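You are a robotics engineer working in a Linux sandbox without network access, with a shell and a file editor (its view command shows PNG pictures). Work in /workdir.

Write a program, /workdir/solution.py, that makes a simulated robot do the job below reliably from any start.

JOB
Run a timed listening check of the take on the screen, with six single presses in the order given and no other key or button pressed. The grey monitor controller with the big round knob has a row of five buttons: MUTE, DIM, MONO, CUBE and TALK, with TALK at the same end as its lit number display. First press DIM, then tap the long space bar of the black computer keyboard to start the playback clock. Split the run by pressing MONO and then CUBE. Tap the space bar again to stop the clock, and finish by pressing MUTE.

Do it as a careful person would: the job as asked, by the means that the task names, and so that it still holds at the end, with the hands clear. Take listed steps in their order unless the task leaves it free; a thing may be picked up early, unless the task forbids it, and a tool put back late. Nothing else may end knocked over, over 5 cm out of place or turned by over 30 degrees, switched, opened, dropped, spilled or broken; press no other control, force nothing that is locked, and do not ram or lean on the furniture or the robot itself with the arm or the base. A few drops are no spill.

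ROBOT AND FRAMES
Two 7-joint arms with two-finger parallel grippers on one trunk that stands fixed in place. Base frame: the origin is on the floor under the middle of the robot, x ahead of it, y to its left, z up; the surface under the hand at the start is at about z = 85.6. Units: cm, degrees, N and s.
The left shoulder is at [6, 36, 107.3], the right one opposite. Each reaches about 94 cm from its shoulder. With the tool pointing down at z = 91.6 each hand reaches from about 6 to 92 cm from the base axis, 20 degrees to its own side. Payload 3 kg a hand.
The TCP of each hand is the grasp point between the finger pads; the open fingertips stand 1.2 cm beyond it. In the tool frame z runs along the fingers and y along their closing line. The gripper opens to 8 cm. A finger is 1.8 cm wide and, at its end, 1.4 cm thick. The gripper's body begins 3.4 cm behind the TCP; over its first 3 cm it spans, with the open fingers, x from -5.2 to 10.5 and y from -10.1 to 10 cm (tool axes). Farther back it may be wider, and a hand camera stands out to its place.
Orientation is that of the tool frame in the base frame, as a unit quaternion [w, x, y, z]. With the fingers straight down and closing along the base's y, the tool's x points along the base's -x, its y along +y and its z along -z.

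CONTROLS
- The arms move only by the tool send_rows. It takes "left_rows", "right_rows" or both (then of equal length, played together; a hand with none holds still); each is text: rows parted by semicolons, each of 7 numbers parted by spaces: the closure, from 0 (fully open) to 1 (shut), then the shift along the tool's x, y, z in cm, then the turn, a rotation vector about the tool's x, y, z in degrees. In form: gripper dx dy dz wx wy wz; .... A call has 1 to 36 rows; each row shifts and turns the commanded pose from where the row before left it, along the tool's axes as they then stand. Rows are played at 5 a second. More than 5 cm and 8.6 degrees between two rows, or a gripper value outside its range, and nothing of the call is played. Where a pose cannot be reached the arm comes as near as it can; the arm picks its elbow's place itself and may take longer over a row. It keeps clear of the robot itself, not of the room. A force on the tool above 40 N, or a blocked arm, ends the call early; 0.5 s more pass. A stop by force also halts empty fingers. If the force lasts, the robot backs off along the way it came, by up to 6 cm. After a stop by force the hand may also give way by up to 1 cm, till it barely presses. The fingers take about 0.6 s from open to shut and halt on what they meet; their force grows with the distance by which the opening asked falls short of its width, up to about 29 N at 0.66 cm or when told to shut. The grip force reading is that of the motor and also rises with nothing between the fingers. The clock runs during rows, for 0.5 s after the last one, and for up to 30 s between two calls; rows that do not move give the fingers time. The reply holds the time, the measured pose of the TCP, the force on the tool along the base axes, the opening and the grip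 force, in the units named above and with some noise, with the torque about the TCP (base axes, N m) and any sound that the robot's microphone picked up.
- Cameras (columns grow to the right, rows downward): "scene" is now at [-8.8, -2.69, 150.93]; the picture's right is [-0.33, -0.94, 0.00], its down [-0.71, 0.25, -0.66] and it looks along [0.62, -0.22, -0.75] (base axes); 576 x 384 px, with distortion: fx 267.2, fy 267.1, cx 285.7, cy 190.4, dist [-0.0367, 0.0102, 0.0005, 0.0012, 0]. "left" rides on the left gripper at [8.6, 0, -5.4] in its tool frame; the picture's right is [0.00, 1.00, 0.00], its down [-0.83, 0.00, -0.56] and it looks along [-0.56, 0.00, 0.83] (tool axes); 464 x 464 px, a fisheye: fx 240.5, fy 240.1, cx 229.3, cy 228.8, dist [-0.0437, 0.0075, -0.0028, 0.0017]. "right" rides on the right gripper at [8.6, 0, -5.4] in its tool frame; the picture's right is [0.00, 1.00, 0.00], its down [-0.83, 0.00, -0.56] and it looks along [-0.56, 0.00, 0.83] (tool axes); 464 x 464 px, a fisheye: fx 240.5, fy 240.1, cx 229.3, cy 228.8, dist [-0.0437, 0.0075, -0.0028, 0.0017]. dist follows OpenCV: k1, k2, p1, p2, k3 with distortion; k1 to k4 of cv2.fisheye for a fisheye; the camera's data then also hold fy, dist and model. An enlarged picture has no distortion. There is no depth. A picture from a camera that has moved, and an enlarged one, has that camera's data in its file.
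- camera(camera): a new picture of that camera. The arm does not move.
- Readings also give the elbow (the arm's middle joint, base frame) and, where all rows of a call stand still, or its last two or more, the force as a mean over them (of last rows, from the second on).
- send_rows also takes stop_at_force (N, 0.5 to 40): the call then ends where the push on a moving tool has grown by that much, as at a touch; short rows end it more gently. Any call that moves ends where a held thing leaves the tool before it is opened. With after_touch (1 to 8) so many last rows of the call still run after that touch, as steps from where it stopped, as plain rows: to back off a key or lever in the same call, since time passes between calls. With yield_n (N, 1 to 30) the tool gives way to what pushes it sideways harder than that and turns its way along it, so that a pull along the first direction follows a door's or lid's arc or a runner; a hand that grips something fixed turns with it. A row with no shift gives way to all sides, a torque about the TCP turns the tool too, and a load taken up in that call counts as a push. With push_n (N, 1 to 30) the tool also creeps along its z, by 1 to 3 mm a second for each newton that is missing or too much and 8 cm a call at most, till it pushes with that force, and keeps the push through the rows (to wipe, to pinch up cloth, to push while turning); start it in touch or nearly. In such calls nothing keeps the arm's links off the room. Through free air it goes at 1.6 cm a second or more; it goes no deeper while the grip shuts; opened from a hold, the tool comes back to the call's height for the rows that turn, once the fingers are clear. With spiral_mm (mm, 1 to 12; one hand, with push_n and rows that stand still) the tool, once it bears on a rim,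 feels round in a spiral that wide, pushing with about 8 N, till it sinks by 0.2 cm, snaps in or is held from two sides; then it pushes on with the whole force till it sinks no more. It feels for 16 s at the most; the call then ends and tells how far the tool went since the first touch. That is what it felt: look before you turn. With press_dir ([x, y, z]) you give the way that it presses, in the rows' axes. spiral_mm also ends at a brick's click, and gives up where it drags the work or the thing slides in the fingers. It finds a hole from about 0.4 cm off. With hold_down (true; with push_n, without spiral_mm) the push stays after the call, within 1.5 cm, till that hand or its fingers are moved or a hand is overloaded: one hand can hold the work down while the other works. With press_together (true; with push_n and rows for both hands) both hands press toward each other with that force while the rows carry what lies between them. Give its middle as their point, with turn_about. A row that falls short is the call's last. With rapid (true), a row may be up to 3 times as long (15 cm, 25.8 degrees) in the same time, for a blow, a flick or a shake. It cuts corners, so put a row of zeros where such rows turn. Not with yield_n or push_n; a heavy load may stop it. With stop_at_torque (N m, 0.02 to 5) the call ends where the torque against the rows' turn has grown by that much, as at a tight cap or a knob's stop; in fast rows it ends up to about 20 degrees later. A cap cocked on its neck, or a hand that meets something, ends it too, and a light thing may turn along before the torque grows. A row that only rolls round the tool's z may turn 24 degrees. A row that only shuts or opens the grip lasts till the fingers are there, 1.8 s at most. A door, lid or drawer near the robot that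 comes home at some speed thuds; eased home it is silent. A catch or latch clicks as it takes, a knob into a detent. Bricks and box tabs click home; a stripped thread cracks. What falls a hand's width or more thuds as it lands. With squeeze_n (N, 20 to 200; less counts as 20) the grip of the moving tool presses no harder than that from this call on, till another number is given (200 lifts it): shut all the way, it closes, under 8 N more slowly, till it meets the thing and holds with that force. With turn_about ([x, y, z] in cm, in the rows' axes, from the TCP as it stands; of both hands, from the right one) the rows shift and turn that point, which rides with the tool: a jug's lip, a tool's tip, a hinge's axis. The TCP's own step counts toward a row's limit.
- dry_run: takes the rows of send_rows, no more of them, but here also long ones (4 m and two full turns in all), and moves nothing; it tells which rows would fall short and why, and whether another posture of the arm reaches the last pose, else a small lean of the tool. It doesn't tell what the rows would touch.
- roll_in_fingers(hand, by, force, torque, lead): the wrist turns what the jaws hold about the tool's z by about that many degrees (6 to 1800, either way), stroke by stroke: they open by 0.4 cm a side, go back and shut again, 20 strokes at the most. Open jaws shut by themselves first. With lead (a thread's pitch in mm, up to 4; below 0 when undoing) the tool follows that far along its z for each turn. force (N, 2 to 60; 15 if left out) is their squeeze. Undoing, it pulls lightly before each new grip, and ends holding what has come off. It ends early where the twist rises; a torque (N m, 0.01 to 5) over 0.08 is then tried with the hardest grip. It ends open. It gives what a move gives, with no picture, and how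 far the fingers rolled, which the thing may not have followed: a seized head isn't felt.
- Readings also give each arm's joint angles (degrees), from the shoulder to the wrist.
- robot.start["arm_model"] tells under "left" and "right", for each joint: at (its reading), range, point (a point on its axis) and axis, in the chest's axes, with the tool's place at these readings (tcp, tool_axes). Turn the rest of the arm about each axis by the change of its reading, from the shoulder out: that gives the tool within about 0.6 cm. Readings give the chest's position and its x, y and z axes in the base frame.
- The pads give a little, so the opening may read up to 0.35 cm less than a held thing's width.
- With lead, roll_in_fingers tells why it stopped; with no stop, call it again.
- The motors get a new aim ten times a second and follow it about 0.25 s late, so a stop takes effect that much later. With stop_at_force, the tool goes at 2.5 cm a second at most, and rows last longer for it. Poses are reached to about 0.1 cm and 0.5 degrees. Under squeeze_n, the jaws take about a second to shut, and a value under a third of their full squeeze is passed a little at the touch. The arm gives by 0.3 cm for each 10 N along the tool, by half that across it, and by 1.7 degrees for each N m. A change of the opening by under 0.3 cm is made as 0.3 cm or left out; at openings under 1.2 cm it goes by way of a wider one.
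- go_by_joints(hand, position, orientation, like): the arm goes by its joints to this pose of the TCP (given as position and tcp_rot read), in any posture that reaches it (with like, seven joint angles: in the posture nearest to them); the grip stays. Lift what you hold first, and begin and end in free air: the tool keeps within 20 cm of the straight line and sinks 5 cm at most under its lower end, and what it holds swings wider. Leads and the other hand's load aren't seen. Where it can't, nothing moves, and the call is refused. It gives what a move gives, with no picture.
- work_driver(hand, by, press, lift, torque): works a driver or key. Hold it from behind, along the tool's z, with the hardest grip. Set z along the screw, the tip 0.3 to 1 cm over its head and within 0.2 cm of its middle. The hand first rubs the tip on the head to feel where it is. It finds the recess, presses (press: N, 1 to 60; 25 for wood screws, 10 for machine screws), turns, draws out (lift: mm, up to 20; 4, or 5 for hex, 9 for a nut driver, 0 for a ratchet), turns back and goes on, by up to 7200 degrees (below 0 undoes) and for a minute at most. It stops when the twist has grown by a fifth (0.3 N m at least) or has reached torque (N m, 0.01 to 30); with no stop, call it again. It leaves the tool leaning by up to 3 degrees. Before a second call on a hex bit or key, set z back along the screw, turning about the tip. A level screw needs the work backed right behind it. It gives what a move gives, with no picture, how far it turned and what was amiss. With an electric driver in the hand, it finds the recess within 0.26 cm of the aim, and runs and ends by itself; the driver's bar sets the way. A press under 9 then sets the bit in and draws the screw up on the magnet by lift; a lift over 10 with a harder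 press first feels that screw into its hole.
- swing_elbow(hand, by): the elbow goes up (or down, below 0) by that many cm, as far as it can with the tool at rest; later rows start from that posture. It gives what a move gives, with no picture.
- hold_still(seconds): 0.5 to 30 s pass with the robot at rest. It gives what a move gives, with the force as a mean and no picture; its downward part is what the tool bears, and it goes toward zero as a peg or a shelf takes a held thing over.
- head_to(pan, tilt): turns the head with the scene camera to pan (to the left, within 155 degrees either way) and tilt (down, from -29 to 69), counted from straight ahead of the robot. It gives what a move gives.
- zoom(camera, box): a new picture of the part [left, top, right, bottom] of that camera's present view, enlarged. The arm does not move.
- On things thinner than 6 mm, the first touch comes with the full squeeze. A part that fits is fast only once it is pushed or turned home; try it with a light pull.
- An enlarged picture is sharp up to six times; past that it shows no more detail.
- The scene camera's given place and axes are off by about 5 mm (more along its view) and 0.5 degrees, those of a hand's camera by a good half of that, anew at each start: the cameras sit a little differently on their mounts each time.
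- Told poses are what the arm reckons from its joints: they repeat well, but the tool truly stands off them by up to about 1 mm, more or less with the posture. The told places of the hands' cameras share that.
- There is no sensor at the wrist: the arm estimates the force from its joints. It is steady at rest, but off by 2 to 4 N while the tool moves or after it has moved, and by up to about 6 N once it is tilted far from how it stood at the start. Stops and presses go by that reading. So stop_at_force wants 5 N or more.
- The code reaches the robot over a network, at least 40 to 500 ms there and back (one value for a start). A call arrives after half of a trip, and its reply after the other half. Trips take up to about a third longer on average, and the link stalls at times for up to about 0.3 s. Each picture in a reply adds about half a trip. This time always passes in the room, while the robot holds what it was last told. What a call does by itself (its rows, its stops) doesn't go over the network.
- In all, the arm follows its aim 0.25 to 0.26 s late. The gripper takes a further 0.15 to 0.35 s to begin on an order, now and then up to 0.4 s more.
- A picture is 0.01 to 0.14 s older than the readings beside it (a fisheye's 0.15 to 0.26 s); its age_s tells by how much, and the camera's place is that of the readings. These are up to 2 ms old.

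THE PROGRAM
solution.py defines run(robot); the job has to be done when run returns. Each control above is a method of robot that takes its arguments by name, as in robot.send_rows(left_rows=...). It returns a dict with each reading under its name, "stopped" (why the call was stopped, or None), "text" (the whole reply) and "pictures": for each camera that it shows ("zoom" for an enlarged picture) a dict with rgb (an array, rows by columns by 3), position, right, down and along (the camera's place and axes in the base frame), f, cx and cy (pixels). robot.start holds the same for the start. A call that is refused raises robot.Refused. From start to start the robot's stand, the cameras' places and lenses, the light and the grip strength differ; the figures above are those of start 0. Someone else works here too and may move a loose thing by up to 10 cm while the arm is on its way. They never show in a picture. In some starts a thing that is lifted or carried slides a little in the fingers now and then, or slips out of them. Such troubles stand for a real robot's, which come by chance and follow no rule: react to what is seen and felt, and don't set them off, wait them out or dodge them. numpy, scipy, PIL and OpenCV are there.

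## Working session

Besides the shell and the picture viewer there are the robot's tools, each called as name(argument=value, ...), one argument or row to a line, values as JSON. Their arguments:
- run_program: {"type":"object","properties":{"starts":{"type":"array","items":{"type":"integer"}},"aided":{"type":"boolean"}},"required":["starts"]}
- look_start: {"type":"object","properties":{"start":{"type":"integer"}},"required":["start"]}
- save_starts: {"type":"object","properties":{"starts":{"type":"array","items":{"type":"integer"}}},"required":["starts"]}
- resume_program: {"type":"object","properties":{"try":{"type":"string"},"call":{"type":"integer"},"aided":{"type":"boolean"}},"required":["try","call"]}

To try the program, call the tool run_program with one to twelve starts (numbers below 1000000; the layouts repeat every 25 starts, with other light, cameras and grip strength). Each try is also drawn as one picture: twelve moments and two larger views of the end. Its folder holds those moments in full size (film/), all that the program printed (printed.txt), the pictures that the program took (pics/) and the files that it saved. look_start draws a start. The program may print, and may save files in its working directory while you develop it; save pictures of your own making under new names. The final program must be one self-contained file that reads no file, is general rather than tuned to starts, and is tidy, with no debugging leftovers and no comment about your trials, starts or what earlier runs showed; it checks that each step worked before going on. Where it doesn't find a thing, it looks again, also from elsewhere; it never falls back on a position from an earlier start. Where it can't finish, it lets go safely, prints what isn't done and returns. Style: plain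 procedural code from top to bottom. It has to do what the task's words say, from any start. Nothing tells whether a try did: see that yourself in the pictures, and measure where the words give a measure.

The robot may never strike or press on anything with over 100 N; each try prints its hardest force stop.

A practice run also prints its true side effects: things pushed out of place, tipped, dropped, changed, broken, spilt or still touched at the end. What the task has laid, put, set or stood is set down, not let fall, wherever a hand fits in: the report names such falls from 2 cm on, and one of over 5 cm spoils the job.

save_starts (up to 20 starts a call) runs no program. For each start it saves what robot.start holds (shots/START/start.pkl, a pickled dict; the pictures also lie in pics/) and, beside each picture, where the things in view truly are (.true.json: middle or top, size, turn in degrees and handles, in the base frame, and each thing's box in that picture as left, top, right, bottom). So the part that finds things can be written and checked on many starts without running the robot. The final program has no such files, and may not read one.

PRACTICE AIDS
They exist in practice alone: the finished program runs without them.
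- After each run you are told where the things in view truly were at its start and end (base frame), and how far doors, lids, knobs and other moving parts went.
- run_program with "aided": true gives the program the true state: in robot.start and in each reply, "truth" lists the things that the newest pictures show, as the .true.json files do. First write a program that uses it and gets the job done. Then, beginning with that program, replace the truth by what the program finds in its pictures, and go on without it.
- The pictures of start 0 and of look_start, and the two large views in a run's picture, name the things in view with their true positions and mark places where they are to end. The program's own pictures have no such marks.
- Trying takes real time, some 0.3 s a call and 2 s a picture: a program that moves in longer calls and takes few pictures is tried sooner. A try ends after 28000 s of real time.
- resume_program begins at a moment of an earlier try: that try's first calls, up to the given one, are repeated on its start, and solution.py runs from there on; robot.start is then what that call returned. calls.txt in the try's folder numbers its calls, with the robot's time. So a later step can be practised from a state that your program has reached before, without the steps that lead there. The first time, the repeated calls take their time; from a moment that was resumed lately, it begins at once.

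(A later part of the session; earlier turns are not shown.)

View /tmp/a.png

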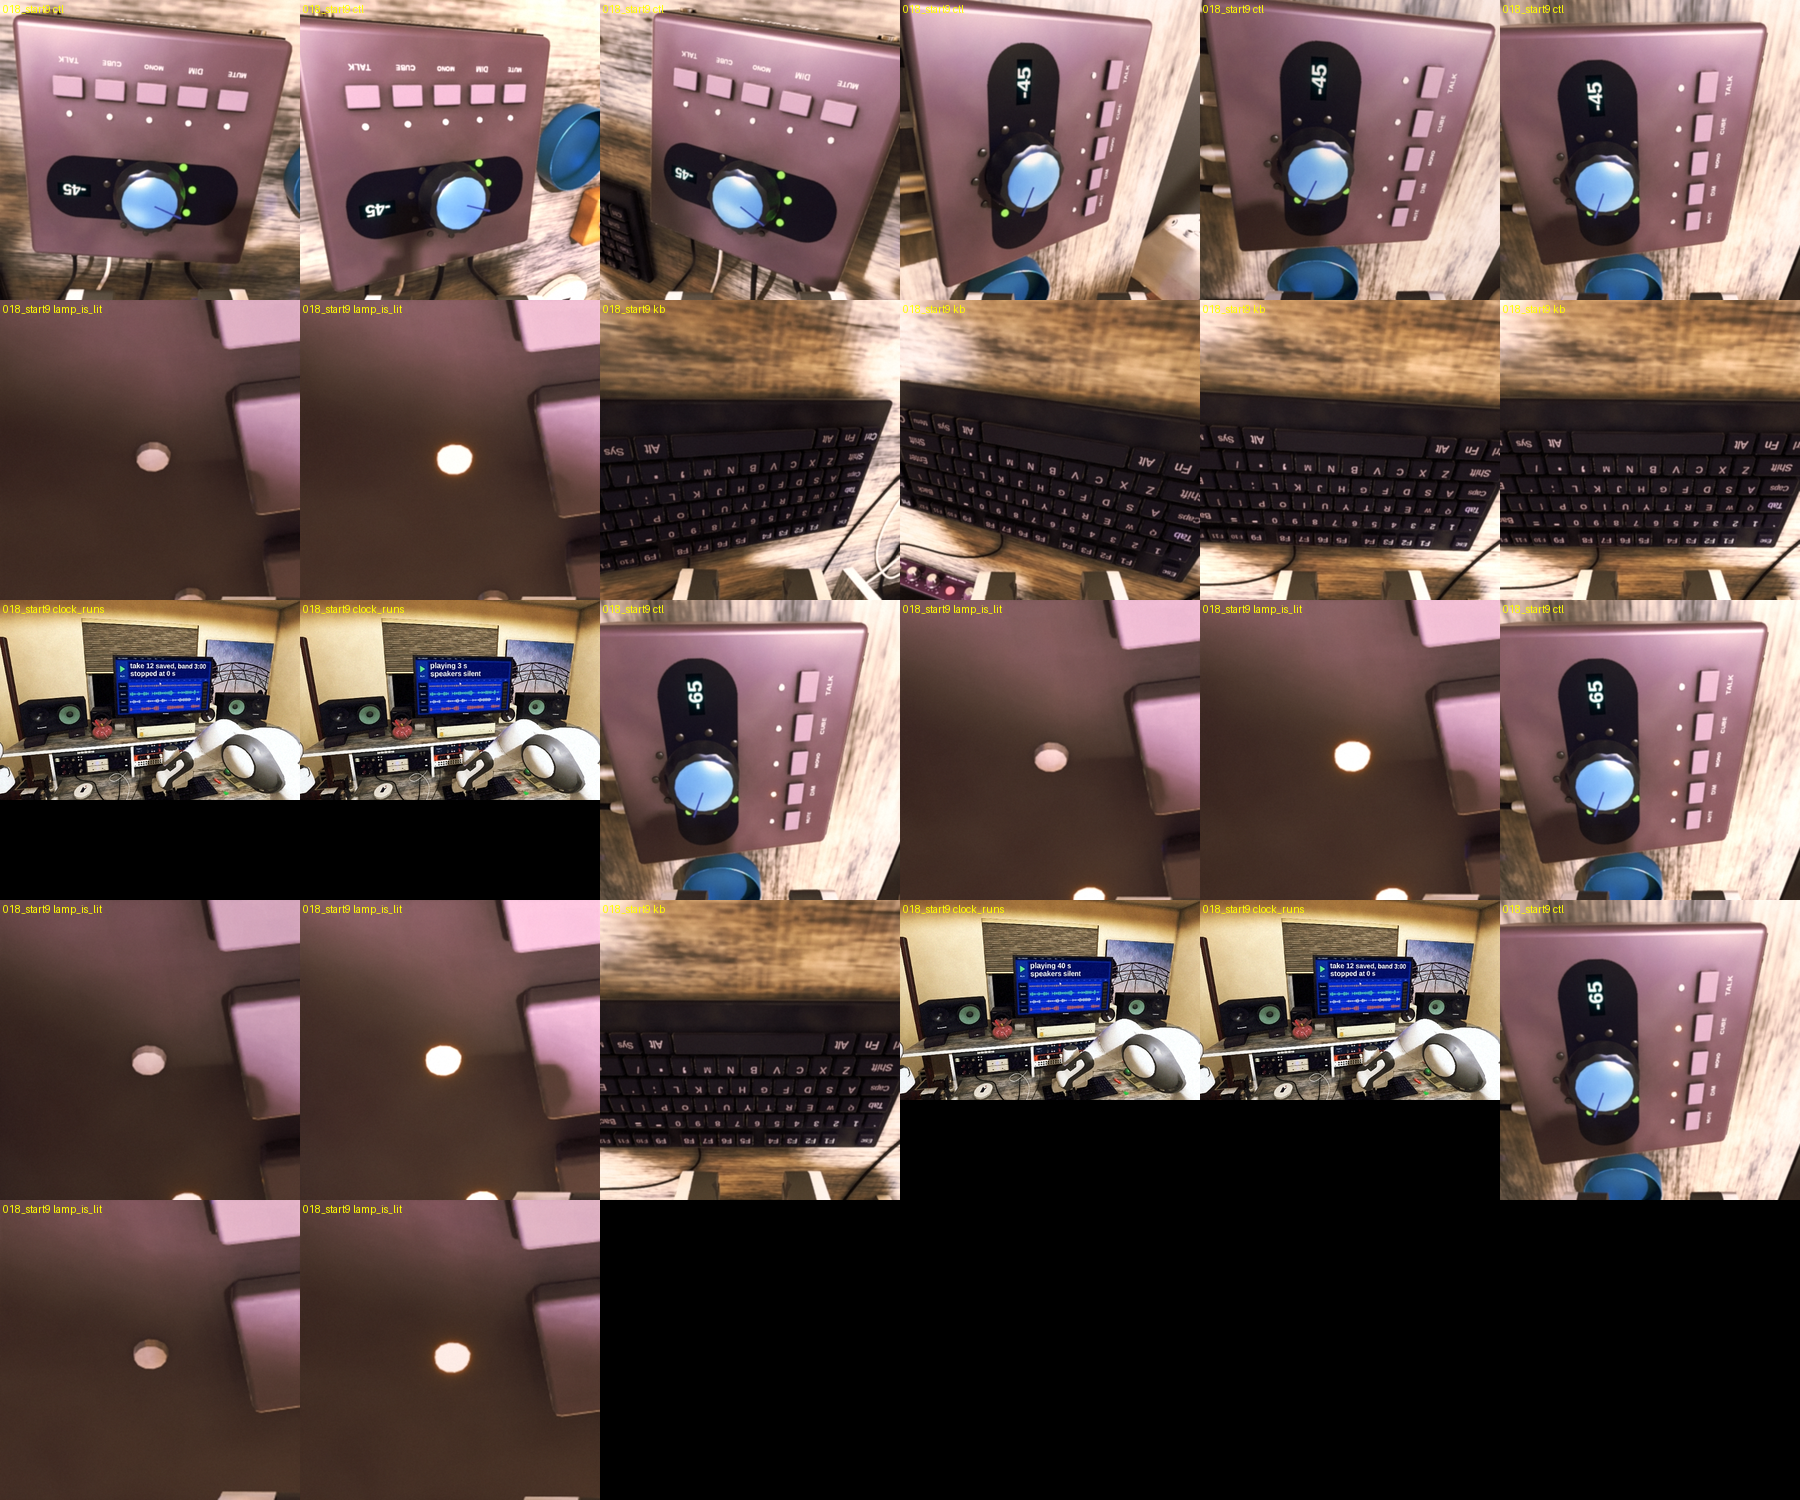

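run_program(
  starts=[14,15,16,17,18,19,20,21,22,23],
)

```text
start 14: the program ran to its end; ended at 168 s after 141 calls; force stops 0; side effects: none; picture: runs/019_start14/film.png
truly, at the start (base frame, cm): dim button middle [36.7, 11.3, 89.4], slid to -0.0 (shut 0.0, open 0.2); Space key middle [53.7, -19.0, 87.3], slid to -0.0 (shut 0.0, open 0.3); mono button middle [36.7, 8.9, 89.4], slid to -0.0 (shut 0.0, open 0.2); cube button middle [36.7, 6.5, 89.4], slid to -0.0 (shut 0.0, open 0.2); mute button middle [36.7, 13.7, 89.4], slid to -0.0 (shut 0.0, open 0.2); upper equaliser low knob middle [74.5, -22.7, 109.4], turned to 0.0 degrees (shut -135.0, open 135.0); upper equaliser mid knob middle [74.5, -26.7, 109.4], turned to 0.0 degrees (shut -135.0, open 135.0); upper equaliser gain knob middle [74.5, -18.7, 109.5], turned to -68.0 degrees (shut -135.0, open 135.0); upper equaliser high knob middle [74.5, -30.7, 109.4], turned to 0.0 degrees (shut -135.0, open 135.0); lower equaliser low knob middle [74.5, -22.6, 105.1], turned to 68.0 degrees (shut -135.0, open 135.0); lower equaliser mid knob middle [74.5, -26.7, 105.1], turned to 0.0 degrees (shut -135.0, open 135.0); lower equaliser gain knob middle [74.5, -18.7, 105.1], turned to 0.0 degrees (shut -135.0, open 135.0); upper equaliser phase button middle [75.2, -15.1, 108.8], slid to -0.0 (shut 0.0, open 0.2); upper equaliser line button middle [75.2, -13.4, 108.8], slid to -0.0 (shut 0.0, open 0.2); lower equaliser high knob middle [74.5, -30.7, 105.2], turned to -68.0 degrees (shut -135.0, open 135.0); upper equaliser cut knob middle [74.5, -34.5, 109.5], turned to -68.0 degrees (shut -135.0, open 135.0)
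truly, at the end (base frame, cm): dim button middle [36.7, 11.3, 89.4], slid to -0.0 (shut 0.0, open 0.2); Space key middle [53.7, -19.0, 87.3], slid to -0.0 (shut 0.0, open 0.3); mono button middle [36.7, 8.9, 89.4], slid to -0.0 (shut 0.0, open 0.2); cube button middle [36.7, 6.5, 89.4], slid to -0.0 (shut 0.0, open 0.2); mute button middle [36.7, 13.7, 89.4], slid to -0.0 (shut 0.0, open 0.2); main volume knob middle [42.8, 9.3, 91.2], turned to -68.0 degrees (shut -135.0, open 135.0); talk button middle [36.7, 4.1, 89.4], slid to -0.0 (shut 0.0, open 0.2); monitor controller middle [42.1, 8.9, 88.5], turned -90.0 degrees; pick tin middle [42.5, 24.5, 86.7], turned -90.0 degrees; spare valve middle [51.3, 37.7, 91.7], turned -86.0 degrees; guitar pick middle [39.0, 51.7, 85.7], turned 10.0 degrees; front valve middle [60.5, 49.3, 94.7], turned -90.0 degrees; valve stand middle [51.5, 35.0, 87.0], turned -86.0 degrees; Ctrl key middle [53.4, -7.2, 87.3], slid to -0.0 (shut 0.0, open 0.3); Fn key middle [53.4, -9.6, 87.3], slid to -0.0 (shut 0.0, open 0.3); Shift key middle [55.3, -8.1, 87.3], slid to -0.0 (shut 0.0, open 0.3)
truly, parts that move: dim button slides from 0 (shut) to 2 (open) mm: -0 at the start, -0 to 1 on the way, -0 at the end; Space key slides from 0 (shut) to 3 (open) mm: -0 at the start, -0 to 1.8 on the way, -0 at the end; mono button slides from 0 (shut) to 2 (open) mm: -0 at the start, -0 to 1 on the way, -0 at the end; cube button slides from 0 (shut) to 2 (open) mm: -0 at the start, -0 to 0.9 on the way, -0 at the end; mute button slides from 0 (shut) to 2 (open) mm: -0 at the start, -0 to 1 on the way, -0 at the end; upper equaliser low knob turns from -135 (shut) to 135 (open) degrees: 0 at the start, 0 to 0 on the way, 0 at the end; upper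 equaliser mid knob turns from -135 (shut) to 135 (open) degrees: 0 at the start, 0 to 0 on the way, 0 at the end; upper equaliser gain knob turns from -135 (shut) to 135 (open) degrees: -68 at the start, -68 to -68 on the way, -68 at the end
DIM 41.2 click None [ 0.05  0.01 -0.1 ] | space bar 79.8 click None [ 0.07 -0.02 -0.15] | MONO 101.5 click None [ 0.06  0.02 -0.08] | CUBE 120.2 click None [ 0.08 -0.   -0.09] | space bar 142.9 click None [-0.02  0.04 -0.22] | MUTE 164.6 click None [ 0.04  0.06 -0.1 ] | Pressed in order: DIM, space bar, MONO, CUBE, space bar, MUTE.
{'keyboard': [53.56, -19.07, 87.68], 'monitor controller': [38.12, 8.8, 89.54]}

start 15: the program ran to its end; ended at 169 s after 140 calls; force stops 0; side effects: none; picture: runs/019_start15/film.png
truly, at the start (base frame, cm): dim button middle [41.7, 11.3, 89.4], slid to -0.0 (shut 0.0, open 0.2); Space key middle [58.7, -19.0, 87.3], slid to -0.0 (shut 0.0, open 0.3); mono button middle [41.7, 8.9, 89.4], slid to -0.0 (shut 0.0, open 0.2); cube button middle [41.7, 6.5, 89.4], slid to -0.0 (shut 0.0, open 0.2); mute button middle [41.7, 13.7, 89.4], slid to -0.0 (shut 0.0, open 0.2); spare valve middle [56.3, 37.7, 91.7], turned -86.0 degrees; pick tin middle [47.5, 24.5, 86.7], turned -90.0 degrees; main volume knob middle [47.8, 9.3, 91.2], turned to -68.0 degrees (shut -135.0, open 135.0); upper equaliser low knob middle [79.5, -22.7, 109.4], turned to 0.0 degrees (shut -135.0, open 135.0); upper equaliser gain knob middle [79.5, -18.7, 109.5], turned to -68.0 degrees (shut -135.0, open 135.0); N key middle [60.6, -20.6, 87.3], slid to -0.0 (shut 0.0, open 0.3); right Alt key middle [58.9, -26.0, 87.3], slid to -0.0 (shut 0.0, open 0.3); M key middle [60.7, -22.5, 87.3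], slid to -0.0 (shut 0.0, open 0.3); B key middle [60.6, -18.7, 87.3], slid to -0.0 (shut 0.0, open 0.3); valve stand middle [56.5, 35.0, 87.0], turned -86.0 degrees; comma key middle [60.7, -24.3, 87.3], slid to -0.0 (shut 0.0, open 0.3)
truly, at the end (base frame, cm): dim button middle [41.7, 11.3, 89.4], slid to -0.0 (shut 0.0, open 0.2); Space key middle [58.7, -19.0, 87.3], slid to -0.0 (shut 0.0, open 0.3); mono button middle [41.7, 8.9, 89.4], slid to -0.0 (shut 0.0, open 0.2); cube button middle [41.7, 6.5, 89.4], slid to -0.0 (shut 0.0, open 0.2); mute button middle [41.7, 13.7, 89.4], slid to -0.0 (shut 0.0, open 0.2); main volume knob middle [47.8, 9.3, 91.2], turned to -68.0 degrees (shut -135.0, open 135.0); talk button middle [41.7, 4.1, 89.4], slid to -0.0 (shut 0.0, open 0.2); monitor controller middle [47.1, 8.9, 88.5], turned -90.0 degrees; pick tin middle [47.5, 24.5, 86.7], turned -90.0 degrees; guitar pick middle [44.0, 51.7, 85.7], turned 10.0 degrees; spare valve middle [56.3, 37.7, 91.7], turned -86.0 degrees; valve stand middle [56.5, 35.0, 87.0], turned -86.0 degrees; front valve middle [65.5, 49.3, 94.7], turned -90.0 degrees; Ctrl key middle [58.4, -7.2, 87.3], slid to -0.0 (shut 0.0, open 0.3); Fn key middle [58.4, -9.6, 87.3], slid to -0.0 (shut 0.0, open 0.3); Shift key middle [60.3, -8.1, 87.3], slid to -0.0 (shut 0.0, open 0.3)
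truly, parts that move: dim button slides from 0 (shut) to 2 (open) mm: -0 at the start, -0 to 1.1 on the way, -0 at the end; Space key slides from 0 (shut) to 3 (open) mm: -0 at the start, -0 to 1.8 on the way, -0 at the end; mono button slides from 0 (shut) to 2 (open) mm: -0 at the start, -0 to 1.1 on the way, -0 at the end; cube button slides from 0 (shut) to 2 (open) mm: -0 at the start, -0 to 1 on the way, -0 at the end; mute button slides from 0 (shut) to 2 (open) mm: -0 at the start, -0 to 1 on the way, -0 at the end; main volume knob turns from -135 (shut) to 135 (open) degrees: -68 at the start, -68 to -68 on the way, -68 at the end; upper equaliser low knob turns from -135 (shut) to 135 (open) degrees: 0 at the start, 0 to 0 on the way, 0 at the end; upper equaliser gain knob turns from -135 (shut) to 135 (open) degrees: -68 at the start, -68 to -68 on the way, -68 at the end
DIM 41.7 click None [ 0.04 -0.01 -0.06] | space bar 81.7 click None [ 0.02 -0.04 -0.24] | MONO 103.5 click None [ 0.04  0.01 -0.09] | CUBE 122.3 click None [ 0.08 -0.05 -0.07] | space bar 144.3 click None [ 0.02  0.04 -0.18] | MUTE 165.0 click None [ 0.02  0.02 -0.09] | Pressed in order: DIM, space bar, MONO, CUBE, space bar, MUTE.
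{'keyboard': [58.53, -19.05, 87.64], 'monitor controller': [43.1, 8.86, 89.47]}

start 16: the program ran to its end; ended at 135 s after 135 calls; force stops 0; side effects: none; picture: runs/019_start16/film.png
truly, at the start (base frame, cm): dim button middle [36.7, 11.3, 89.4], slid to -0.0 (shut 0.0, open 0.2); Space key middle [53.7, -19.0, 87.3], slid to -0.0 (shut 0.0, open 0.3); mono button middle [36.7, 8.9, 89.4], slid to -0.0 (shut 0.0, open 0.2); cube button middle [36.7, 6.5, 89.4], slid to -0.0 (shut 0.0, open 0.2); mute button middle [36.7, 13.7, 89.4], slid to -0.0 (shut 0.0, open 0.2); upper equaliser gain knob middle [74.5, -18.7, 109.5], turned to -68.0 degrees (shut -135.0, open 135.0); upper equaliser low knob middle [74.5, -22.7, 109.4], turned to 0.0 degrees (shut -135.0, open 135.0); upper equaliser phase button middle [75.2, -15.2, 108.8], slid to -0.0 (shut 0.0, open 0.2); upper equaliser line button middle [75.2, -13.5, 108.8], slid to -0.0 (shut 0.0, open 0.2); upper equaliser input knob middle [74.5, -10.5, 109.4], turned to 0.0 degrees (shut -135.0, open 135.0); lower equaliser gain knob middle [74.5, -18.7, 105.1], turned to 0.0 degrees (shut -135.0, open 135.0); lower equaliser low knob middle [74.5, -22.7, 105.1], turned to 68.0 degrees (shut -135.0, open 135.0); upper equaliser mid knob middle [74.5, -26.7, 109.4], turned to 0.0 degrees (shut -135.0, open 135.0); lower equaliser phase button middle [75.2, -15.2, 104.6], slid to -0.0 (shut 0.0, open 0.2); lower equaliser input knob middle [74.5, -10.5, 105.2], turned to -68.0 degrees (shut -135.0, open 135.0); lower equaliser line button middle [75.2, -13.5, 104.6], slid to -0.0 (shut 0.0, open 0.2)
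truly, at the end (base frame, cm): dim button middle [36.7, 11.3, 89.4], slid to -0.0 (shut 0.0, open 0.2); Space key middle [53.7, -19.0, 87.3], slid to -0.0 (shut 0.0, open 0.3); mono button middle [36.7, 8.9, 89.4], slid to -0.0 (shut 0.0, open 0.2); cube button middle [36.7, 6.5, 89.4], slid to -0.0 (shut 0.0, open 0.2); mute button middle [36.7, 13.7, 89.4], slid to -0.0 (shut 0.0, open 0.2); main volume knob middle [42.9, 9.3, 91.2], turned to -68.0 degrees (shut -135.0, open 135.0); talk button middle [36.7, 4.1, 89.4], slid to -0.0 (shut 0.0, open 0.2); monitor controller middle [42.1, 8.9, 88.5], turned -90.0 degrees; pick tin middle [42.5, 24.5, 86.7], turned -90.0 degrees; spare valve middle [51.3, 37.7, 91.7], turned -86.0 degrees; guitar pick middle [39.0, 51.7, 85.7], turned 10.0 degrees; front valve middle [60.5, 49.3, 94.7], turned -90.0 degrees; valve stand middle [51.5, 35.0, 87.0], turned -86.0 degrees; Ctrl key middle [53.4, -7.3, 87.3], slid to -0.0 (shut 0.0, open 0.3); Fn key middle [53.4, -9.6, 87.3], slid to -0.0 (shut 0.0, open 0.3); Shift key middle [55.3, -8.1, 87.3], slid to -0.0 (shut 0.0, open 0.3)
truly, parts that move: dim button slides from 0 (shut) to 2 (open) mm: -0 at the start, -0 to 0.9 on the way, -0 at the end; Space key slides from 0 (shut) to 3 (open) mm: -0 at the start, -0 to 1.6 on the way, -0 at the end; mono button slides from 0 (shut) to 2 (open) mm: -0 at the start, -0 to 1 on the way, -0 at the end; cube button slides from 0 (shut) to 2 (open) mm: -0 at the start, -0 to 1 on the way, -0 at the end; mute button slides from 0 (shut) to 2 (open) mm: -0 at the start, -0 to 0.8 on the way, -0 at the end; upper equaliser gain knob turns from -135 (shut) to 135 (open) degrees: -68 at the start, -68 to -68 on the way, -68 at the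 end; upper equaliser low knob turns from -135 (shut) to 135 (open) degrees: 0 at the start, 0 to 0 on the way, 0 at the end; upper equaliser phase button slides from 0 (shut) to 2 (open) mm: -0 at the start, -0 to -0 on the way, -0 at the end
DIM 35.1 click None [ 0.02 -0.04 -0.09] | space bar 64.9 click None [-0.03 -0.05 -0.09] | MONO 83.8 click None [ 0.03  0.08 -0.07] | CUBE 98.0 click None [ 0.03  0.03 -0.08] | space bar 115.2 click None [ 0.03  0.03 -0.07] | MUTE 132.3 click None [-0.04 -0.03 -0.07] | Pressed in order: DIM, space bar, MONO, CUBE, space bar, MUTE.
{'keyboard': [53.68, -19.04, 87.57], 'monitor controller': [38.25, 8.88, 89.53]}

start 17: the program ran to its end; ended at 154 s after 133 calls; force stops 0; side effects: none; picture: runs/019_start17/film.png
truly, at the start (base frame, cm): dim button middle [41.7, 11.3, 89.4], slid to -0.0 (shut 0.0, open 0.2); Space key middle [58.7, -19.0, 87.3], slid to -0.0 (shut 0.0, open 0.3); mono button middle [41.7, 8.9, 89.4], slid to -0.0 (shut 0.0, open 0.2); cube button middle [41.7, 6.5, 89.4], slid to -0.0 (shut 0.0, open 0.2); mute button middle [41.7, 13.7, 89.4], slid to -0.0 (shut 0.0, open 0.2); upper equaliser gain knob middle [79.5, -18.7, 109.5], turned to -68.0 degrees (shut -135.0, open 135.0); upper equaliser low knob middle [79.5, -22.7, 109.4], turned to 0.0 degrees (shut -135.0, open 135.0); lower equaliser gain knob middle [79.5, -18.7, 105.1], turned to 0.0 degrees (shut -135.0, open 135.0); lower equaliser low knob middle [79.5, -22.7, 105.1], turned to 68.0 degrees (shut -135.0, open 135.0); lower equaliser phase button middle [80.2, -15.2, 104.6], slid to -0.0 (shut 0.0, open 0.2); upper equaliser input knob middle [79.5, -10.5, 109.4], turned to 0.0 degrees (shut -135.0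, open 135.0); upper equaliser mid knob middle [79.5, -26.7, 109.4], turned to 0.0 degrees (shut -135.0, open 135.0); lower equaliser line button middle [80.2, -13.5, 104.6], slid to -0.0 (shut 0.0, open 0.2); lower equaliser input knob middle [79.5, -10.5, 105.2], turned to -68.0 degrees (shut -135.0, open 135.0); left compressor output knob middle [79.5, -19.8, 100.6], turned to 40.0 degrees (shut -135.0, open 135.0); lower equaliser mid knob middle [79.5, -26.7, 105.1], turned to 0.0 degrees (shut -135.0, open 135.0)
truly, at the end (base frame, cm): dim button middle [41.7, 11.3, 89.4], slid to -0.0 (shut 0.0, open 0.2); Space key middle [58.7, -19.0, 87.3], slid to -0.0 (shut 0.0, open 0.3); mono button middle [41.7, 8.9, 89.4], slid to -0.0 (shut 0.0, open 0.2); cube button middle [41.7, 6.5, 89.4], slid to -0.0 (shut 0.0, open 0.2); mute button middle [41.7, 13.7, 89.4], slid to -0.0 (shut 0.0, open 0.2); main volume knob middle [47.8, 9.3, 91.2], turned to -68.0 degrees (shut -135.0, open 135.0); talk button middle [41.7, 4.1, 89.4], slid to -0.0 (shut 0.0, open 0.2); monitor controller middle [47.1, 8.9, 88.5], turned -90.0 degrees; pick tin middle [47.5, 24.5, 86.7], turned -90.0 degrees; guitar pick middle [44.0, 51.7, 85.7], turned 10.0 degrees; spare valve middle [56.3, 37.7, 91.7], turned -86.0 degrees; valve stand middle [56.5, 35.0, 87.0], turned -86.0 degrees; front valve middle [65.5, 49.3, 94.7], turned -90.0 degrees; Ctrl key middle [58.4, -7.3, 87.3], slid to -0.0 (shut 0.0, open 0.3); Fn key middle [58.4, -9.6, 87.3], slid to -0.0 (shut 0.0, open 0.3); Shift key middle [60.3, -8.1, 87.3], slid to -0.0 (shut 0.0, open 0.3)
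truly, parts that move: dim button slides from 0 (shut) to 2 (open) mm: -0 at the start, -0 to 1 on the way, -0 at the end; Space key slides from 0 (shut) to 3 (open) mm: -0 at the start, -0 to 1.9 on the way, -0 at the end; mono button slides from 0 (shut) to 2 (open) mm: -0 at the start, -0 to 1.1 on the way, -0 at the end; cube button slides from 0 (shut) to 2 (open) mm: -0 at the start, -0 to 1 on the way, -0 at the end; mute button slides from 0 (shut) to 2 (open) mm: -0 at the start, -0 to 1 on the way, -0 at the end; upper equaliser gain knob turns from -135 (shut) to 135 (open) degrees: -68 at the start, -68 to -68 on the way, -68 at the end; upper equaliser low knob turns from -135 (shut) to 135 (open) degrees: 0 at the start, 0 to 0 on the way, 0 at the end; lower equaliser gain knob turns from -135 (shut) to 135 (open) degrees: 0 at the start, 0 to 0 on the way, 0 at the end
DIM 41.4 click None [ 0.02 -0.05 -0.07] | space bar 74.5 click None [-0.04  0.   -0.04] | MONO 96.1 click None [-0.03  0.03 -0.08] | CUBE 111.8 click None [ 0.03 -0.01 -0.05] | space bar 130.5 click None [-0.04  0.02 -0.05] | MUTE 150.2 click None [ 0.05 -0.02 -0.04] | Pressed in order: DIM, space bar, MONO, CUBE, space bar, MUTE.
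{'keyboard': [58.71, -19.0, 87.5], 'monitor controller': [43.19, 8.89, 89.5]}

start 18: the program ran to its end; ended at 130 s after 127 calls; force stops 0; side effects: none; picture: runs/019_start18/film.png
truly, at the start (base frame, cm): dim button middle [36.7, 11.3, 89.4], slid to -0.0 (shut 0.0, open 0.2); Space key middle [53.7, -19.0, 87.3], slid to -0.0 (shut 0.0, open 0.3); mono button middle [36.7, 8.9, 89.4], slid to -0.0 (shut 0.0, open 0.2); cube button middle [36.7, 6.5, 89.4], slid to -0.0 (shut 0.0, open 0.2); mute button middle [36.7, 13.7, 89.4], slid to -0.0 (shut 0.0, open 0.2); upper equaliser low knob middle [74.5, -22.7, 109.4], turned to 0.0 degrees (shut -135.0, open 135.0); upper equaliser mid knob middle [74.5, -26.7, 109.4], turned to 0.0 degrees (shut -135.0, open 135.0); upper equaliser gain knob middle [74.5, -18.7, 109.5], turned to -68.0 degrees (shut -135.0, open 135.0); upper equaliser high knob middle [74.5, -30.7, 109.4], turned to 0.0 degrees (shut -135.0, open 135.0); lower equaliser low knob middle [74.5, -22.7, 105.1], turned to 68.0 degrees (shut -135.0, open 135.0); lower equaliser mid knob middle [74.5, -26.7, 105.1], turned to 0.0 degrees (shut -135.0, open 135.0); lower equaliser gain knob middle [74.5, -18.7, 105.1], turned to 0.0 degrees (shut -135.0, open 135.0); upper equaliser phase button middle [75.2, -15.2, 108.8], slid to -0.0 (shut 0.0, open 0.2); upper equaliser cut knob middle [74.5, -34.5, 109.5], turned to -68.0 degrees (shut -135.0, open 135.0); lower equaliser high knob middle [74.5, -30.7, 105.2], turned to -68.0 degrees (shut -135.0, open 135.0); upper equaliser line button middle [75.2, -13.5, 108.8], slid to -0.0 (shut 0.0, open 0.2)
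truly, at the end (base frame, cm): dim button middle [36.7, 11.3, 89.4], slid to -0.0 (shut 0.0, open 0.2); Space key middle [53.7, -19.0, 87.3], slid to -0.0 (shut 0.0, open 0.3); mono button middle [36.7, 8.9, 89.4], slid to -0.0 (shut 0.0, open 0.2); cube button middle [36.7, 6.5, 89.4], slid to -0.0 (shut 0.0, open 0.2); mute button middle [36.7, 13.7, 89.4], slid to -0.0 (shut 0.0, open 0.2); main volume knob middle [42.9, 9.3, 91.2], turned to -68.0 degrees (shut -135.0, open 135.0); talk button middle [36.7, 4.1, 89.4], slid to -0.0 (shut 0.0, open 0.2); monitor controller middle [42.1, 8.9, 88.5], turned -90.0 degrees; pick tin middle [42.5, 24.5, 86.7], turned -90.0 degrees; spare valve middle [51.3, 37.7, 91.7], turned -86.0 degrees; guitar pick middle [39.0, 51.7, 85.7], turned 10.0 degrees; front valve middle [60.5, 49.3, 94.7], turned -90.0 degrees; valve stand middle [51.5, 35.0, 87.0], turned -86.0 degrees; Ctrl key middle [53.4, -7.3, 87.3], slid to -0.0 (shut 0.0, open 0.3); Fn key middle [53.4, -9.6, 87.3], slid to -0.0 (shut 0.0, open 0.3); Shift key middle [55.3, -8.1, 87.3], slid to -0.0 (shut 0.0, open 0.3)
truly, parts that move: dim button slides from 0 (shut) to 2 (open) mm: -0 at the start, -0 to 1 on the way, -0 at the end; Space key slides from 0 (shut) to 3 (open) mm: -0 at the start, -0 to 1.9 on the way, -0 at the end; mono button slides from 0 (shut) to 2 (open) mm: -0 at the start, -0 to 1 on the way, -0 at the end; cube button slides from 0 (shut) to 2 (open) mm: -0 at the start, -0 to 0.8 on the way, -0 at the end; mute button slides from 0 (shut) to 2 (open) mm: -0 at the start, -0 to 0.9 on the way, -0 at the end; upper equaliser low knob turns from -135 (shut) to 135 (open) degrees: 0 at the start, 0 to 0 on the way, 0 at the end; upper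 equaliser mid knob turns from -135 (shut) to 135 (open) degrees: 0 at the start, 0 to 0 on the way, 0 at the end; upper equaliser gain knob turns from -135 (shut) to 135 (open) degrees: -68 at the start, -68 to -68 on the way, -68 at the end
DIM 35.2 click None [-0.02 -0.01 -0.06] | space bar 64.0 click None [-0.01 -0.   -0.03] | MONO 79.9 click None [ 0.11 -0.02 -0.02] | CUBE 94.3 click None [ 0.03  0.06 -0.05] | space bar 110.0 click None [-0.07 -0.02 -0.08] | MUTE 127.3 click None [-0.01  0.07 -0.04] | Pressed in order: DIM, space bar, MONO, CUBE, space bar, MUTE.
{'keyboard': [53.63, -19.02, 87.51], 'monitor controller': [38.14, 8.83, 89.47]}

start 19: the program ran to its end; ended at 126 s after 130 calls; force stops 0; side effects: none; picture: runs/019_start19/film.png
truly, at the start (base frame, cm): dim button middle [36.7, 11.3, 89.4], slid to -0.0 (shut 0.0, open 0.2); Space key middle [53.7, -19.0, 87.3], slid to -0.0 (shut 0.0, open 0.3); mono button middle [36.7, 8.9, 89.4], slid to -0.0 (shut 0.0, open 0.2); cube button middle [36.7, 6.5, 89.4], slid to -0.0 (shut 0.0, open 0.2); mute button middle [36.7, 13.7, 89.4], slid to -0.0 (shut 0.0, open 0.2); upper equaliser gain knob middle [74.5, -18.7, 109.5], turned to -68.0 degrees (shut -135.0, open 135.0); upper equaliser input knob middle [74.5, -10.5, 109.4], turned to 0.0 degrees (shut -135.0, open 135.0); upper equaliser phase button middle [75.2, -15.2, 108.8], slid to -0.0 (shut 0.0, open 0.2); upper equaliser line button middle [75.2, -13.5, 108.8], slid to -0.0 (shut 0.0, open 0.2); lower equaliser gain knob middle [74.5, -18.7, 105.1], turned to 0.0 degrees (shut -135.0, open 135.0); lower equaliser input knob middle [74.5, -10.5, 105.2], turned to -68.0 degrees (shut -135.0, open 135.0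); upper equaliser low knob middle [74.5, -22.7, 109.4], turned to 0.0 degrees (shut -135.0, open 135.0); lower equaliser phase button middle [75.2, -15.2, 104.6], slid to -0.0 (shut 0.0, open 0.2); lower equaliser line button middle [75.2, -13.5, 104.6], slid to -0.0 (shut 0.0, open 0.2); power sequencer valve button middle [75.2, 27.7, 108.8], slid to -0.0 (shut 0.0, open 0.2); power sequencer rack button middle [75.2, 29.8, 108.8], slid to -0.0 (shut 0.0, open 0.2)
truly, at the end (base frame, cm): dim button middle [36.7, 11.3, 89.4], slid to -0.0 (shut 0.0, open 0.2); Space key middle [53.7, -19.0, 87.3], slid to -0.0 (shut 0.0, open 0.3); mono button middle [36.7, 8.9, 89.4], slid to -0.0 (shut 0.0, open 0.2); cube button middle [36.7, 6.5, 89.4], slid to -0.0 (shut 0.0, open 0.2); mute button middle [36.7, 13.7, 89.4], slid to -0.0 (shut 0.0, open 0.2); main volume knob middle [42.8, 9.3, 91.2], turned to -68.0 degrees (shut -135.0, open 135.0); talk button middle [36.7, 4.1, 89.4], slid to -0.0 (shut 0.0, open 0.2); monitor controller middle [42.1, 8.9, 88.5], turned -90.0 degrees; pick tin middle [42.5, 24.5, 86.7], turned -90.0 degrees; spare valve middle [51.3, 37.7, 91.7], turned -86.0 degrees; guitar pick middle [39.0, 51.7, 85.7], turned 10.0 degrees; front valve middle [60.5, 49.3, 94.7], turned -90.0 degrees; valve stand middle [51.5, 35.0, 87.0], turned -86.0 degrees; Ctrl key middle [53.4, -7.3, 87.3], slid to -0.0 (shut 0.0, open 0.3); Fn key middle [53.4, -9.6, 87.3], slid to -0.0 (shut 0.0, open 0.3); valve amplifier volume knob middle [62.5, 44.7, 88.4], turned to -135.0 degrees (shut -135.0, open 135.0)
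truly, parts that move: dim button slides from 0 (shut) to 2 (open) mm: -0 at the start, -0 to 1.1 on the way, -0 at the end; Space key slides from 0 (shut) to 3 (open) mm: -0 at the start, -0 to 1.6 on the way, -0 at the end; mono button slides from 0 (shut) to 2 (open) mm: -0 at the start, -0 to 1.2 on the way, -0 at the end; cube button slides from 0 (shut) to 2 (open) mm: -0 at the start, -0 to 0.8 on the way, -0 at the end; mute button slides from 0 (shut) to 2 (open) mm: -0 at the start, -0 to 1 on the way, -0 at the end; upper equaliser gain knob turns from -135 (shut) to 135 (open) degrees: -68 at the start, -68 to -68 on the way, -68 at the end; upper equaliser input knob turns from -135 (shut) to 135 (open) degrees: 0 at the start, 0 to 0 on the way, 0 at the end; upper equaliser phase button slides from 0 (shut) to 2 (open) mm: -0 at the start, -0 to -0 on the way, -0 at the end
DIM 33.7 click None [-0.02  0.08 -0.1 ] | space bar 60.6 click None [ 0.01 -0.02 -0.04] | MONO 78.5 click None [ 0.04 -0.04 -0.08] | CUBE 92.0 click None [ 0.01 -0.01 -0.06] | space bar 106.3 click None [0.02 0.   0.03] | MUTE 123.5 click None [ 0.06 -0.03 -0.08] | Pressed in order: DIM, space bar, MONO, CUBE, space bar, MUTE.
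{'keyboard': [53.69, -18.96, 87.56], 'monitor controller': [38.15, 8.96, 89.58]}

start 20: the program ran to its end; ended at 178 s after 140 calls; force stops 0; side effects: none; picture: runs/019_start20/film.png
truly, at the start (base frame, cm): dim button middle [36.7, 11.3, 89.4], slid to -0.0 (shut 0.0, open 0.2); Space key middle [53.7, -19.0, 87.3], slid to -0.0 (shut 0.0, open 0.3); mono button middle [36.7, 8.9, 89.4], slid to -0.0 (shut 0.0, open 0.2); cube button middle [36.7, 6.5, 89.4], slid to -0.0 (shut 0.0, open 0.2); mute button middle [36.7, 13.7, 89.4], slid to -0.0 (shut 0.0, open 0.2); upper equaliser input knob middle [74.5, -10.5, 109.4], turned to 0.0 degrees (shut -135.0, open 135.0); upper equaliser line button middle [75.2, -13.5, 108.8], slid to -0.0 (shut 0.0, open 0.2); upper equaliser phase button middle [75.2, -15.2, 108.8], slid to -0.0 (shut 0.0, open 0.2); upper equaliser gain knob middle [74.5, -18.7, 109.5], turned to -68.0 degrees (shut -135.0, open 135.0); lower equaliser input knob middle [74.5, -10.5, 105.2], turned to -68.0 degrees (shut -135.0, open 135.0); lower equaliser line button middle [75.2, -13.5, 104.6], slid to -0.0 (shut 0.0, open 0.2); lower equaliser phase button middle [75.2, -15.2, 104.6], slid to -0.0 (shut 0.0, open 0.2); lower equaliser gain knob middle [74.5, -18.7, 105.1], turned to 0.0 degrees (shut -135.0, open 135.0); upper equaliser low knob middle [74.5, -22.7, 109.4], turned to 0.0 degrees (shut -135.0, open 135.0); left compressor ratio knob middle [74.5, -10.7, 100.6], turned to -135.0 degrees (shut -135.0, open 135.0); left compressor release knob middle [74.5, -15.1, 100.7], turned to -68.0 degrees (shut -135.0, open 135.0)
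truly, at the end (base frame, cm): dim button middle [36.7, 11.3, 89.4], slid to -0.0 (shut 0.0, open 0.2); Space key middle [53.7, -19.0, 87.3], slid to -0.0 (shut 0.0, open 0.3); mono button middle [36.7, 8.9, 89.4], slid to -0.0 (shut 0.0, open 0.2); cube button middle [36.7, 6.5, 89.4], slid to -0.0 (shut 0.0, open 0.2); mute button middle [36.7, 13.7, 89.4], slid to -0.0 (shut 0.0, open 0.2); main volume knob middle [42.8, 9.3, 91.2], turned to -68.0 degrees (shut -135.0, open 135.0); talk button middle [36.7, 4.1, 89.4], slid to -0.0 (shut 0.0, open 0.2); monitor controller middle [42.1, 8.9, 88.5], turned -90.0 degrees; pick tin middle [42.5, 24.5, 86.7], turned -90.0 degrees; spare valve middle [51.3, 37.7, 91.7], turned -86.0 degrees; guitar pick middle [39.0, 51.7, 85.7], turned 10.0 degrees; front valve middle [60.5, 49.3, 94.7], turned -90.0 degrees; valve stand middle [51.5, 35.0, 87.0], turned -86.0 degrees; Ctrl key middle [53.4, -7.3, 87.3], slid to -0.0 (shut 0.0, open 0.3); Fn key middle [53.4, -9.6, 87.3], slid to -0.0 (shut 0.0, open 0.3); valve amplifier volume knob middle [62.5, 44.7, 88.4], turned to -135.0 degrees (shut -135.0, open 135.0)
truly, parts that move: dim button slides from 0 (shut) to 2 (open) mm: -0 at the start, -0 to 1 on the way, -0 at the end; Space key slides from 0 (shut) to 3 (open) mm: -0 at the start, -0 to 1.9 on the way, -0 at the end; mono button slides from 0 (shut) to 2 (open) mm: -0 at the start, -0 to 1.1 on the way, -0 at the end; cube button slides from 0 (shut) to 2 (open) mm: -0 at the start, -0 to 0.8 on the way, -0 at the end; mute button slides from 0 (shut) to 2 (open) mm: -0 at the start, -0 to 1 on the way, -0 at the end; upper equaliser input knob turns from -135 (shut) to 135 (open) degrees: 0 at the start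, 0 to 0 on the way, 0 at the end; upper equaliser line button slides from 0 (shut) to 2 (open) mm: -0 at the start, -0 to -0 on the way, -0 at the end; upper equaliser phase button slides from 0 (shut) to 2 (open) mm: -0 at the start, -0 to -0 on the way, -0 at the end
DIM 43.8 click None [-0.03 -0.02 -0.12] | space bar 84.0 click None [-0.02 -0.03 -0.14] | MONO 107.3 click None [ 0.07  0.01 -0.12] | CUBE 128.3 click None [-0.02  0.08 -0.1 ] | space bar 151.4 click None [-0.02  0.03 -0.12] | MUTE 174.5 click None [ 0.11 -0.03 -0.07] | Pressed in order: DIM, space bar, MONO, CUBE, space bar, MUTE.
{'keyboard': [53.67, -18.95, 87.58], 'monitor controller': [38.18, 8.99, 89.55]}

start 21: the program ran to its end; ended at 120 s after 125 calls; force stops 0; side effects: none; picture: runs/019_start21/film.png
truly, at the start (base frame, cm): dim button middle [36.7, 11.3, 89.4], slid to -0.0 (shut 0.0, open 0.2); Space key middle [53.7, -19.0, 87.3], slid to -0.0 (shut 0.0, open 0.3); mono button middle [36.7, 8.9, 89.4], slid to -0.0 (shut 0.0, open 0.2); cube button middle [36.7, 6.5, 89.4], slid to -0.0 (shut 0.0, open 0.2); mute button middle [36.7, 13.7, 89.4], slid to -0.0 (shut 0.0, open 0.2); power sequencer amp button middle [75.2, 25.6, 108.8], slid to -0.0 (shut 0.0, open 0.2); power sequencer valve button middle [75.2, 27.7, 108.8], slid to -0.0 (shut 0.0, open 0.2); power sequencer rack button middle [75.2, 29.8, 108.8], slid to -0.0 (shut 0.0, open 0.2); power sequencer desk button middle [75.2, 31.9, 108.8], slid to -0.0 (shut 0.0, open 0.2); power sequencer main button middle [75.2, 34.0, 108.8], slid to -0.0 (shut 0.0, open 0.2); audio interface pad button middle [75.2, 32.9, 105.7], slid to -0.0 (shut 0.0, open 0.2); audio interface tone button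 middle [75.2, 34.6, 105.7], slid to -0.0 (shut 0.0, open 0.2); spare valve middle [51.3, 37.7, 91.7], turned -86.0 degrees; audio interface gain knob middle [74.5, 37.4, 105.0], turned to 0.0 degrees (shut -135.0, open 135.0); upper equaliser gain knob middle [74.5, -18.7, 109.5], turned to -68.0 degrees (shut -135.0, open 135.0); upper preamp trim knob middle [74.5, 34.0, 100.3], turned to 0.0 degrees (shut -135.0, open 135.0)
truly, at the end (base frame, cm): dim button middle [36.7, 11.3, 89.4], slid to -0.0 (shut 0.0, open 0.2); Space key middle [53.7, -19.0, 87.3], slid to -0.0 (shut 0.0, open 0.3); mono button middle [36.7, 8.9, 89.4], slid to -0.0 (shut 0.0, open 0.2); cube button middle [36.7, 6.5, 89.4], slid to -0.0 (shut 0.0, open 0.2); mute button middle [36.7, 13.7, 89.4], slid to -0.0 (shut 0.0, open 0.2); main volume knob middle [42.9, 9.3, 91.2], turned to -68.0 degrees (shut -135.0, open 135.0); talk button middle [36.7, 4.1, 89.4], slid to -0.0 (shut 0.0, open 0.2); monitor controller middle [42.1, 8.9, 88.5], turned -90.0 degrees; pick tin middle [42.5, 24.5, 86.7], turned -90.0 degrees; spare valve middle [51.3, 37.7, 91.7], turned -86.0 degrees; guitar pick middle [39.0, 51.7, 85.7], turned 10.0 degrees; front valve middle [60.5, 49.3, 94.7], turned -90.0 degrees; valve stand middle [51.5, 35.0, 87.0], turned -86.0 degrees; Ctrl key middle [53.4, -7.3, 87.3], slid to -0.0 (shut 0.0, open 0.3); Fn key middle [53.4, -9.6, 87.3], slid to -0.0 (shut 0.0, open 0.3); Shift key middle [55.3, -8.1, 87.3], slid to -0.0 (shut 0.0, open 0.3)
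truly, parts that move: dim button slides from 0 (shut) to 2 (open) mm: -0 at the start, -0 to 0.9 on the way, -0 at the end; Space key slides from 0 (shut) to 3 (open) mm: -0 at the start, -0 to 1.8 on the way, -0 at the end; mono button slides from 0 (shut) to 2 (open) mm: -0 at the start, -0 to 1 on the way, -0 at the end; cube button slides from 0 (shut) to 2 (open) mm: -0 at the start, -0 to 1.1 on the way, -0 at the end; mute button slides from 0 (shut) to 2 (open) mm: -0 at the start, -0 to 1 on the way, -0 at the end; power sequencer amp button slides from 0 (shut) to 2 (open) mm: -0 at the start, -0 to -0 on the way, -0 at the end; power sequencer valve button slides from 0 (shut) to 2 (open) mm: -0 at the start, -0 to -0 on the way, -0 at the end; power sequencer rack button slides from 0 (shut) to 2 (open) mm: -0 at the start, -0 to -0 on the way, -0 at the end
DIM 32.3 click None [ 0.05  0.01 -0.01] | space bar 59.4 click None [ 0.04 -0.03 -0.07] | MONO 74.1 click None [ 0.06 -0.02  0.  ] | CUBE 86.5 click None [ 0.05 -0.01 -0.01] | space bar 101.8 click None [ 0.02  0.02 -0.03] | MUTE 117.0 click None [ 0.06 -0.02  0.01] | Pressed in order: DIM, space bar, MONO, CUBE, space bar, MUTE.
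{'keyboard': [53.57, -18.94, 87.51], 'monitor controller': [38.14, 8.87, 89.44]}

start 22: the program ran to its end; ended at 139 s after 137 calls; force stops 0; side effects: none; picture: runs/019_start22/film.png
truly, at the start (base frame, cm): dim button middle [36.7, 11.3, 89.4], slid to -0.0 (shut 0.0, open 0.2); Space key middle [53.7, -19.0, 87.3], slid to -0.0 (shut 0.0, open 0.3); mono button middle [36.7, 8.9, 89.4], slid to -0.0 (shut 0.0, open 0.2); cube button middle [36.7, 6.5, 89.4], slid to -0.0 (shut 0.0, open 0.2); mute button middle [36.7, 13.7, 89.4], slid to -0.0 (shut 0.0, open 0.2); upper equaliser input knob middle [74.5, -10.5, 109.4], turned to 0.0 degrees (shut -135.0, open 135.0); upper equaliser line button middle [75.2, -13.5, 108.8], slid to -0.0 (shut 0.0, open 0.2); upper equaliser phase button middle [75.2, -15.2, 108.8], slid to -0.0 (shut 0.0, open 0.2); lower equaliser input knob middle [74.5, -10.5, 105.2], turned to -68.0 degrees (shut -135.0, open 135.0); upper equaliser gain knob middle [74.5, -18.7, 109.5], turned to -68.0 degrees (shut -135.0, open 135.0); lower equaliser line button middle [75.2, -13.5, 104.6], slid to -0.0 (shut 0.0, open 0.2); lower equaliser phase button middle [75.2, -15.2, 104.6], slid to -0.0 (shut 0.0, open 0.2); lower equaliser gain knob middle [74.5, -18.7, 105.1], turned to 0.0 degrees (shut -135.0, open 135.0); left compressor release knob middle [74.5, -15.1, 100.7], turned to -68.0 degrees (shut -135.0, open 135.0); left compressor ratio knob middle [74.5, -10.7, 100.6], turned to -135.0 degrees (shut -135.0, open 135.0); upper equaliser low knob middle [74.5, -22.7, 109.4], turned to 0.0 degrees (shut -135.0, open 135.0)
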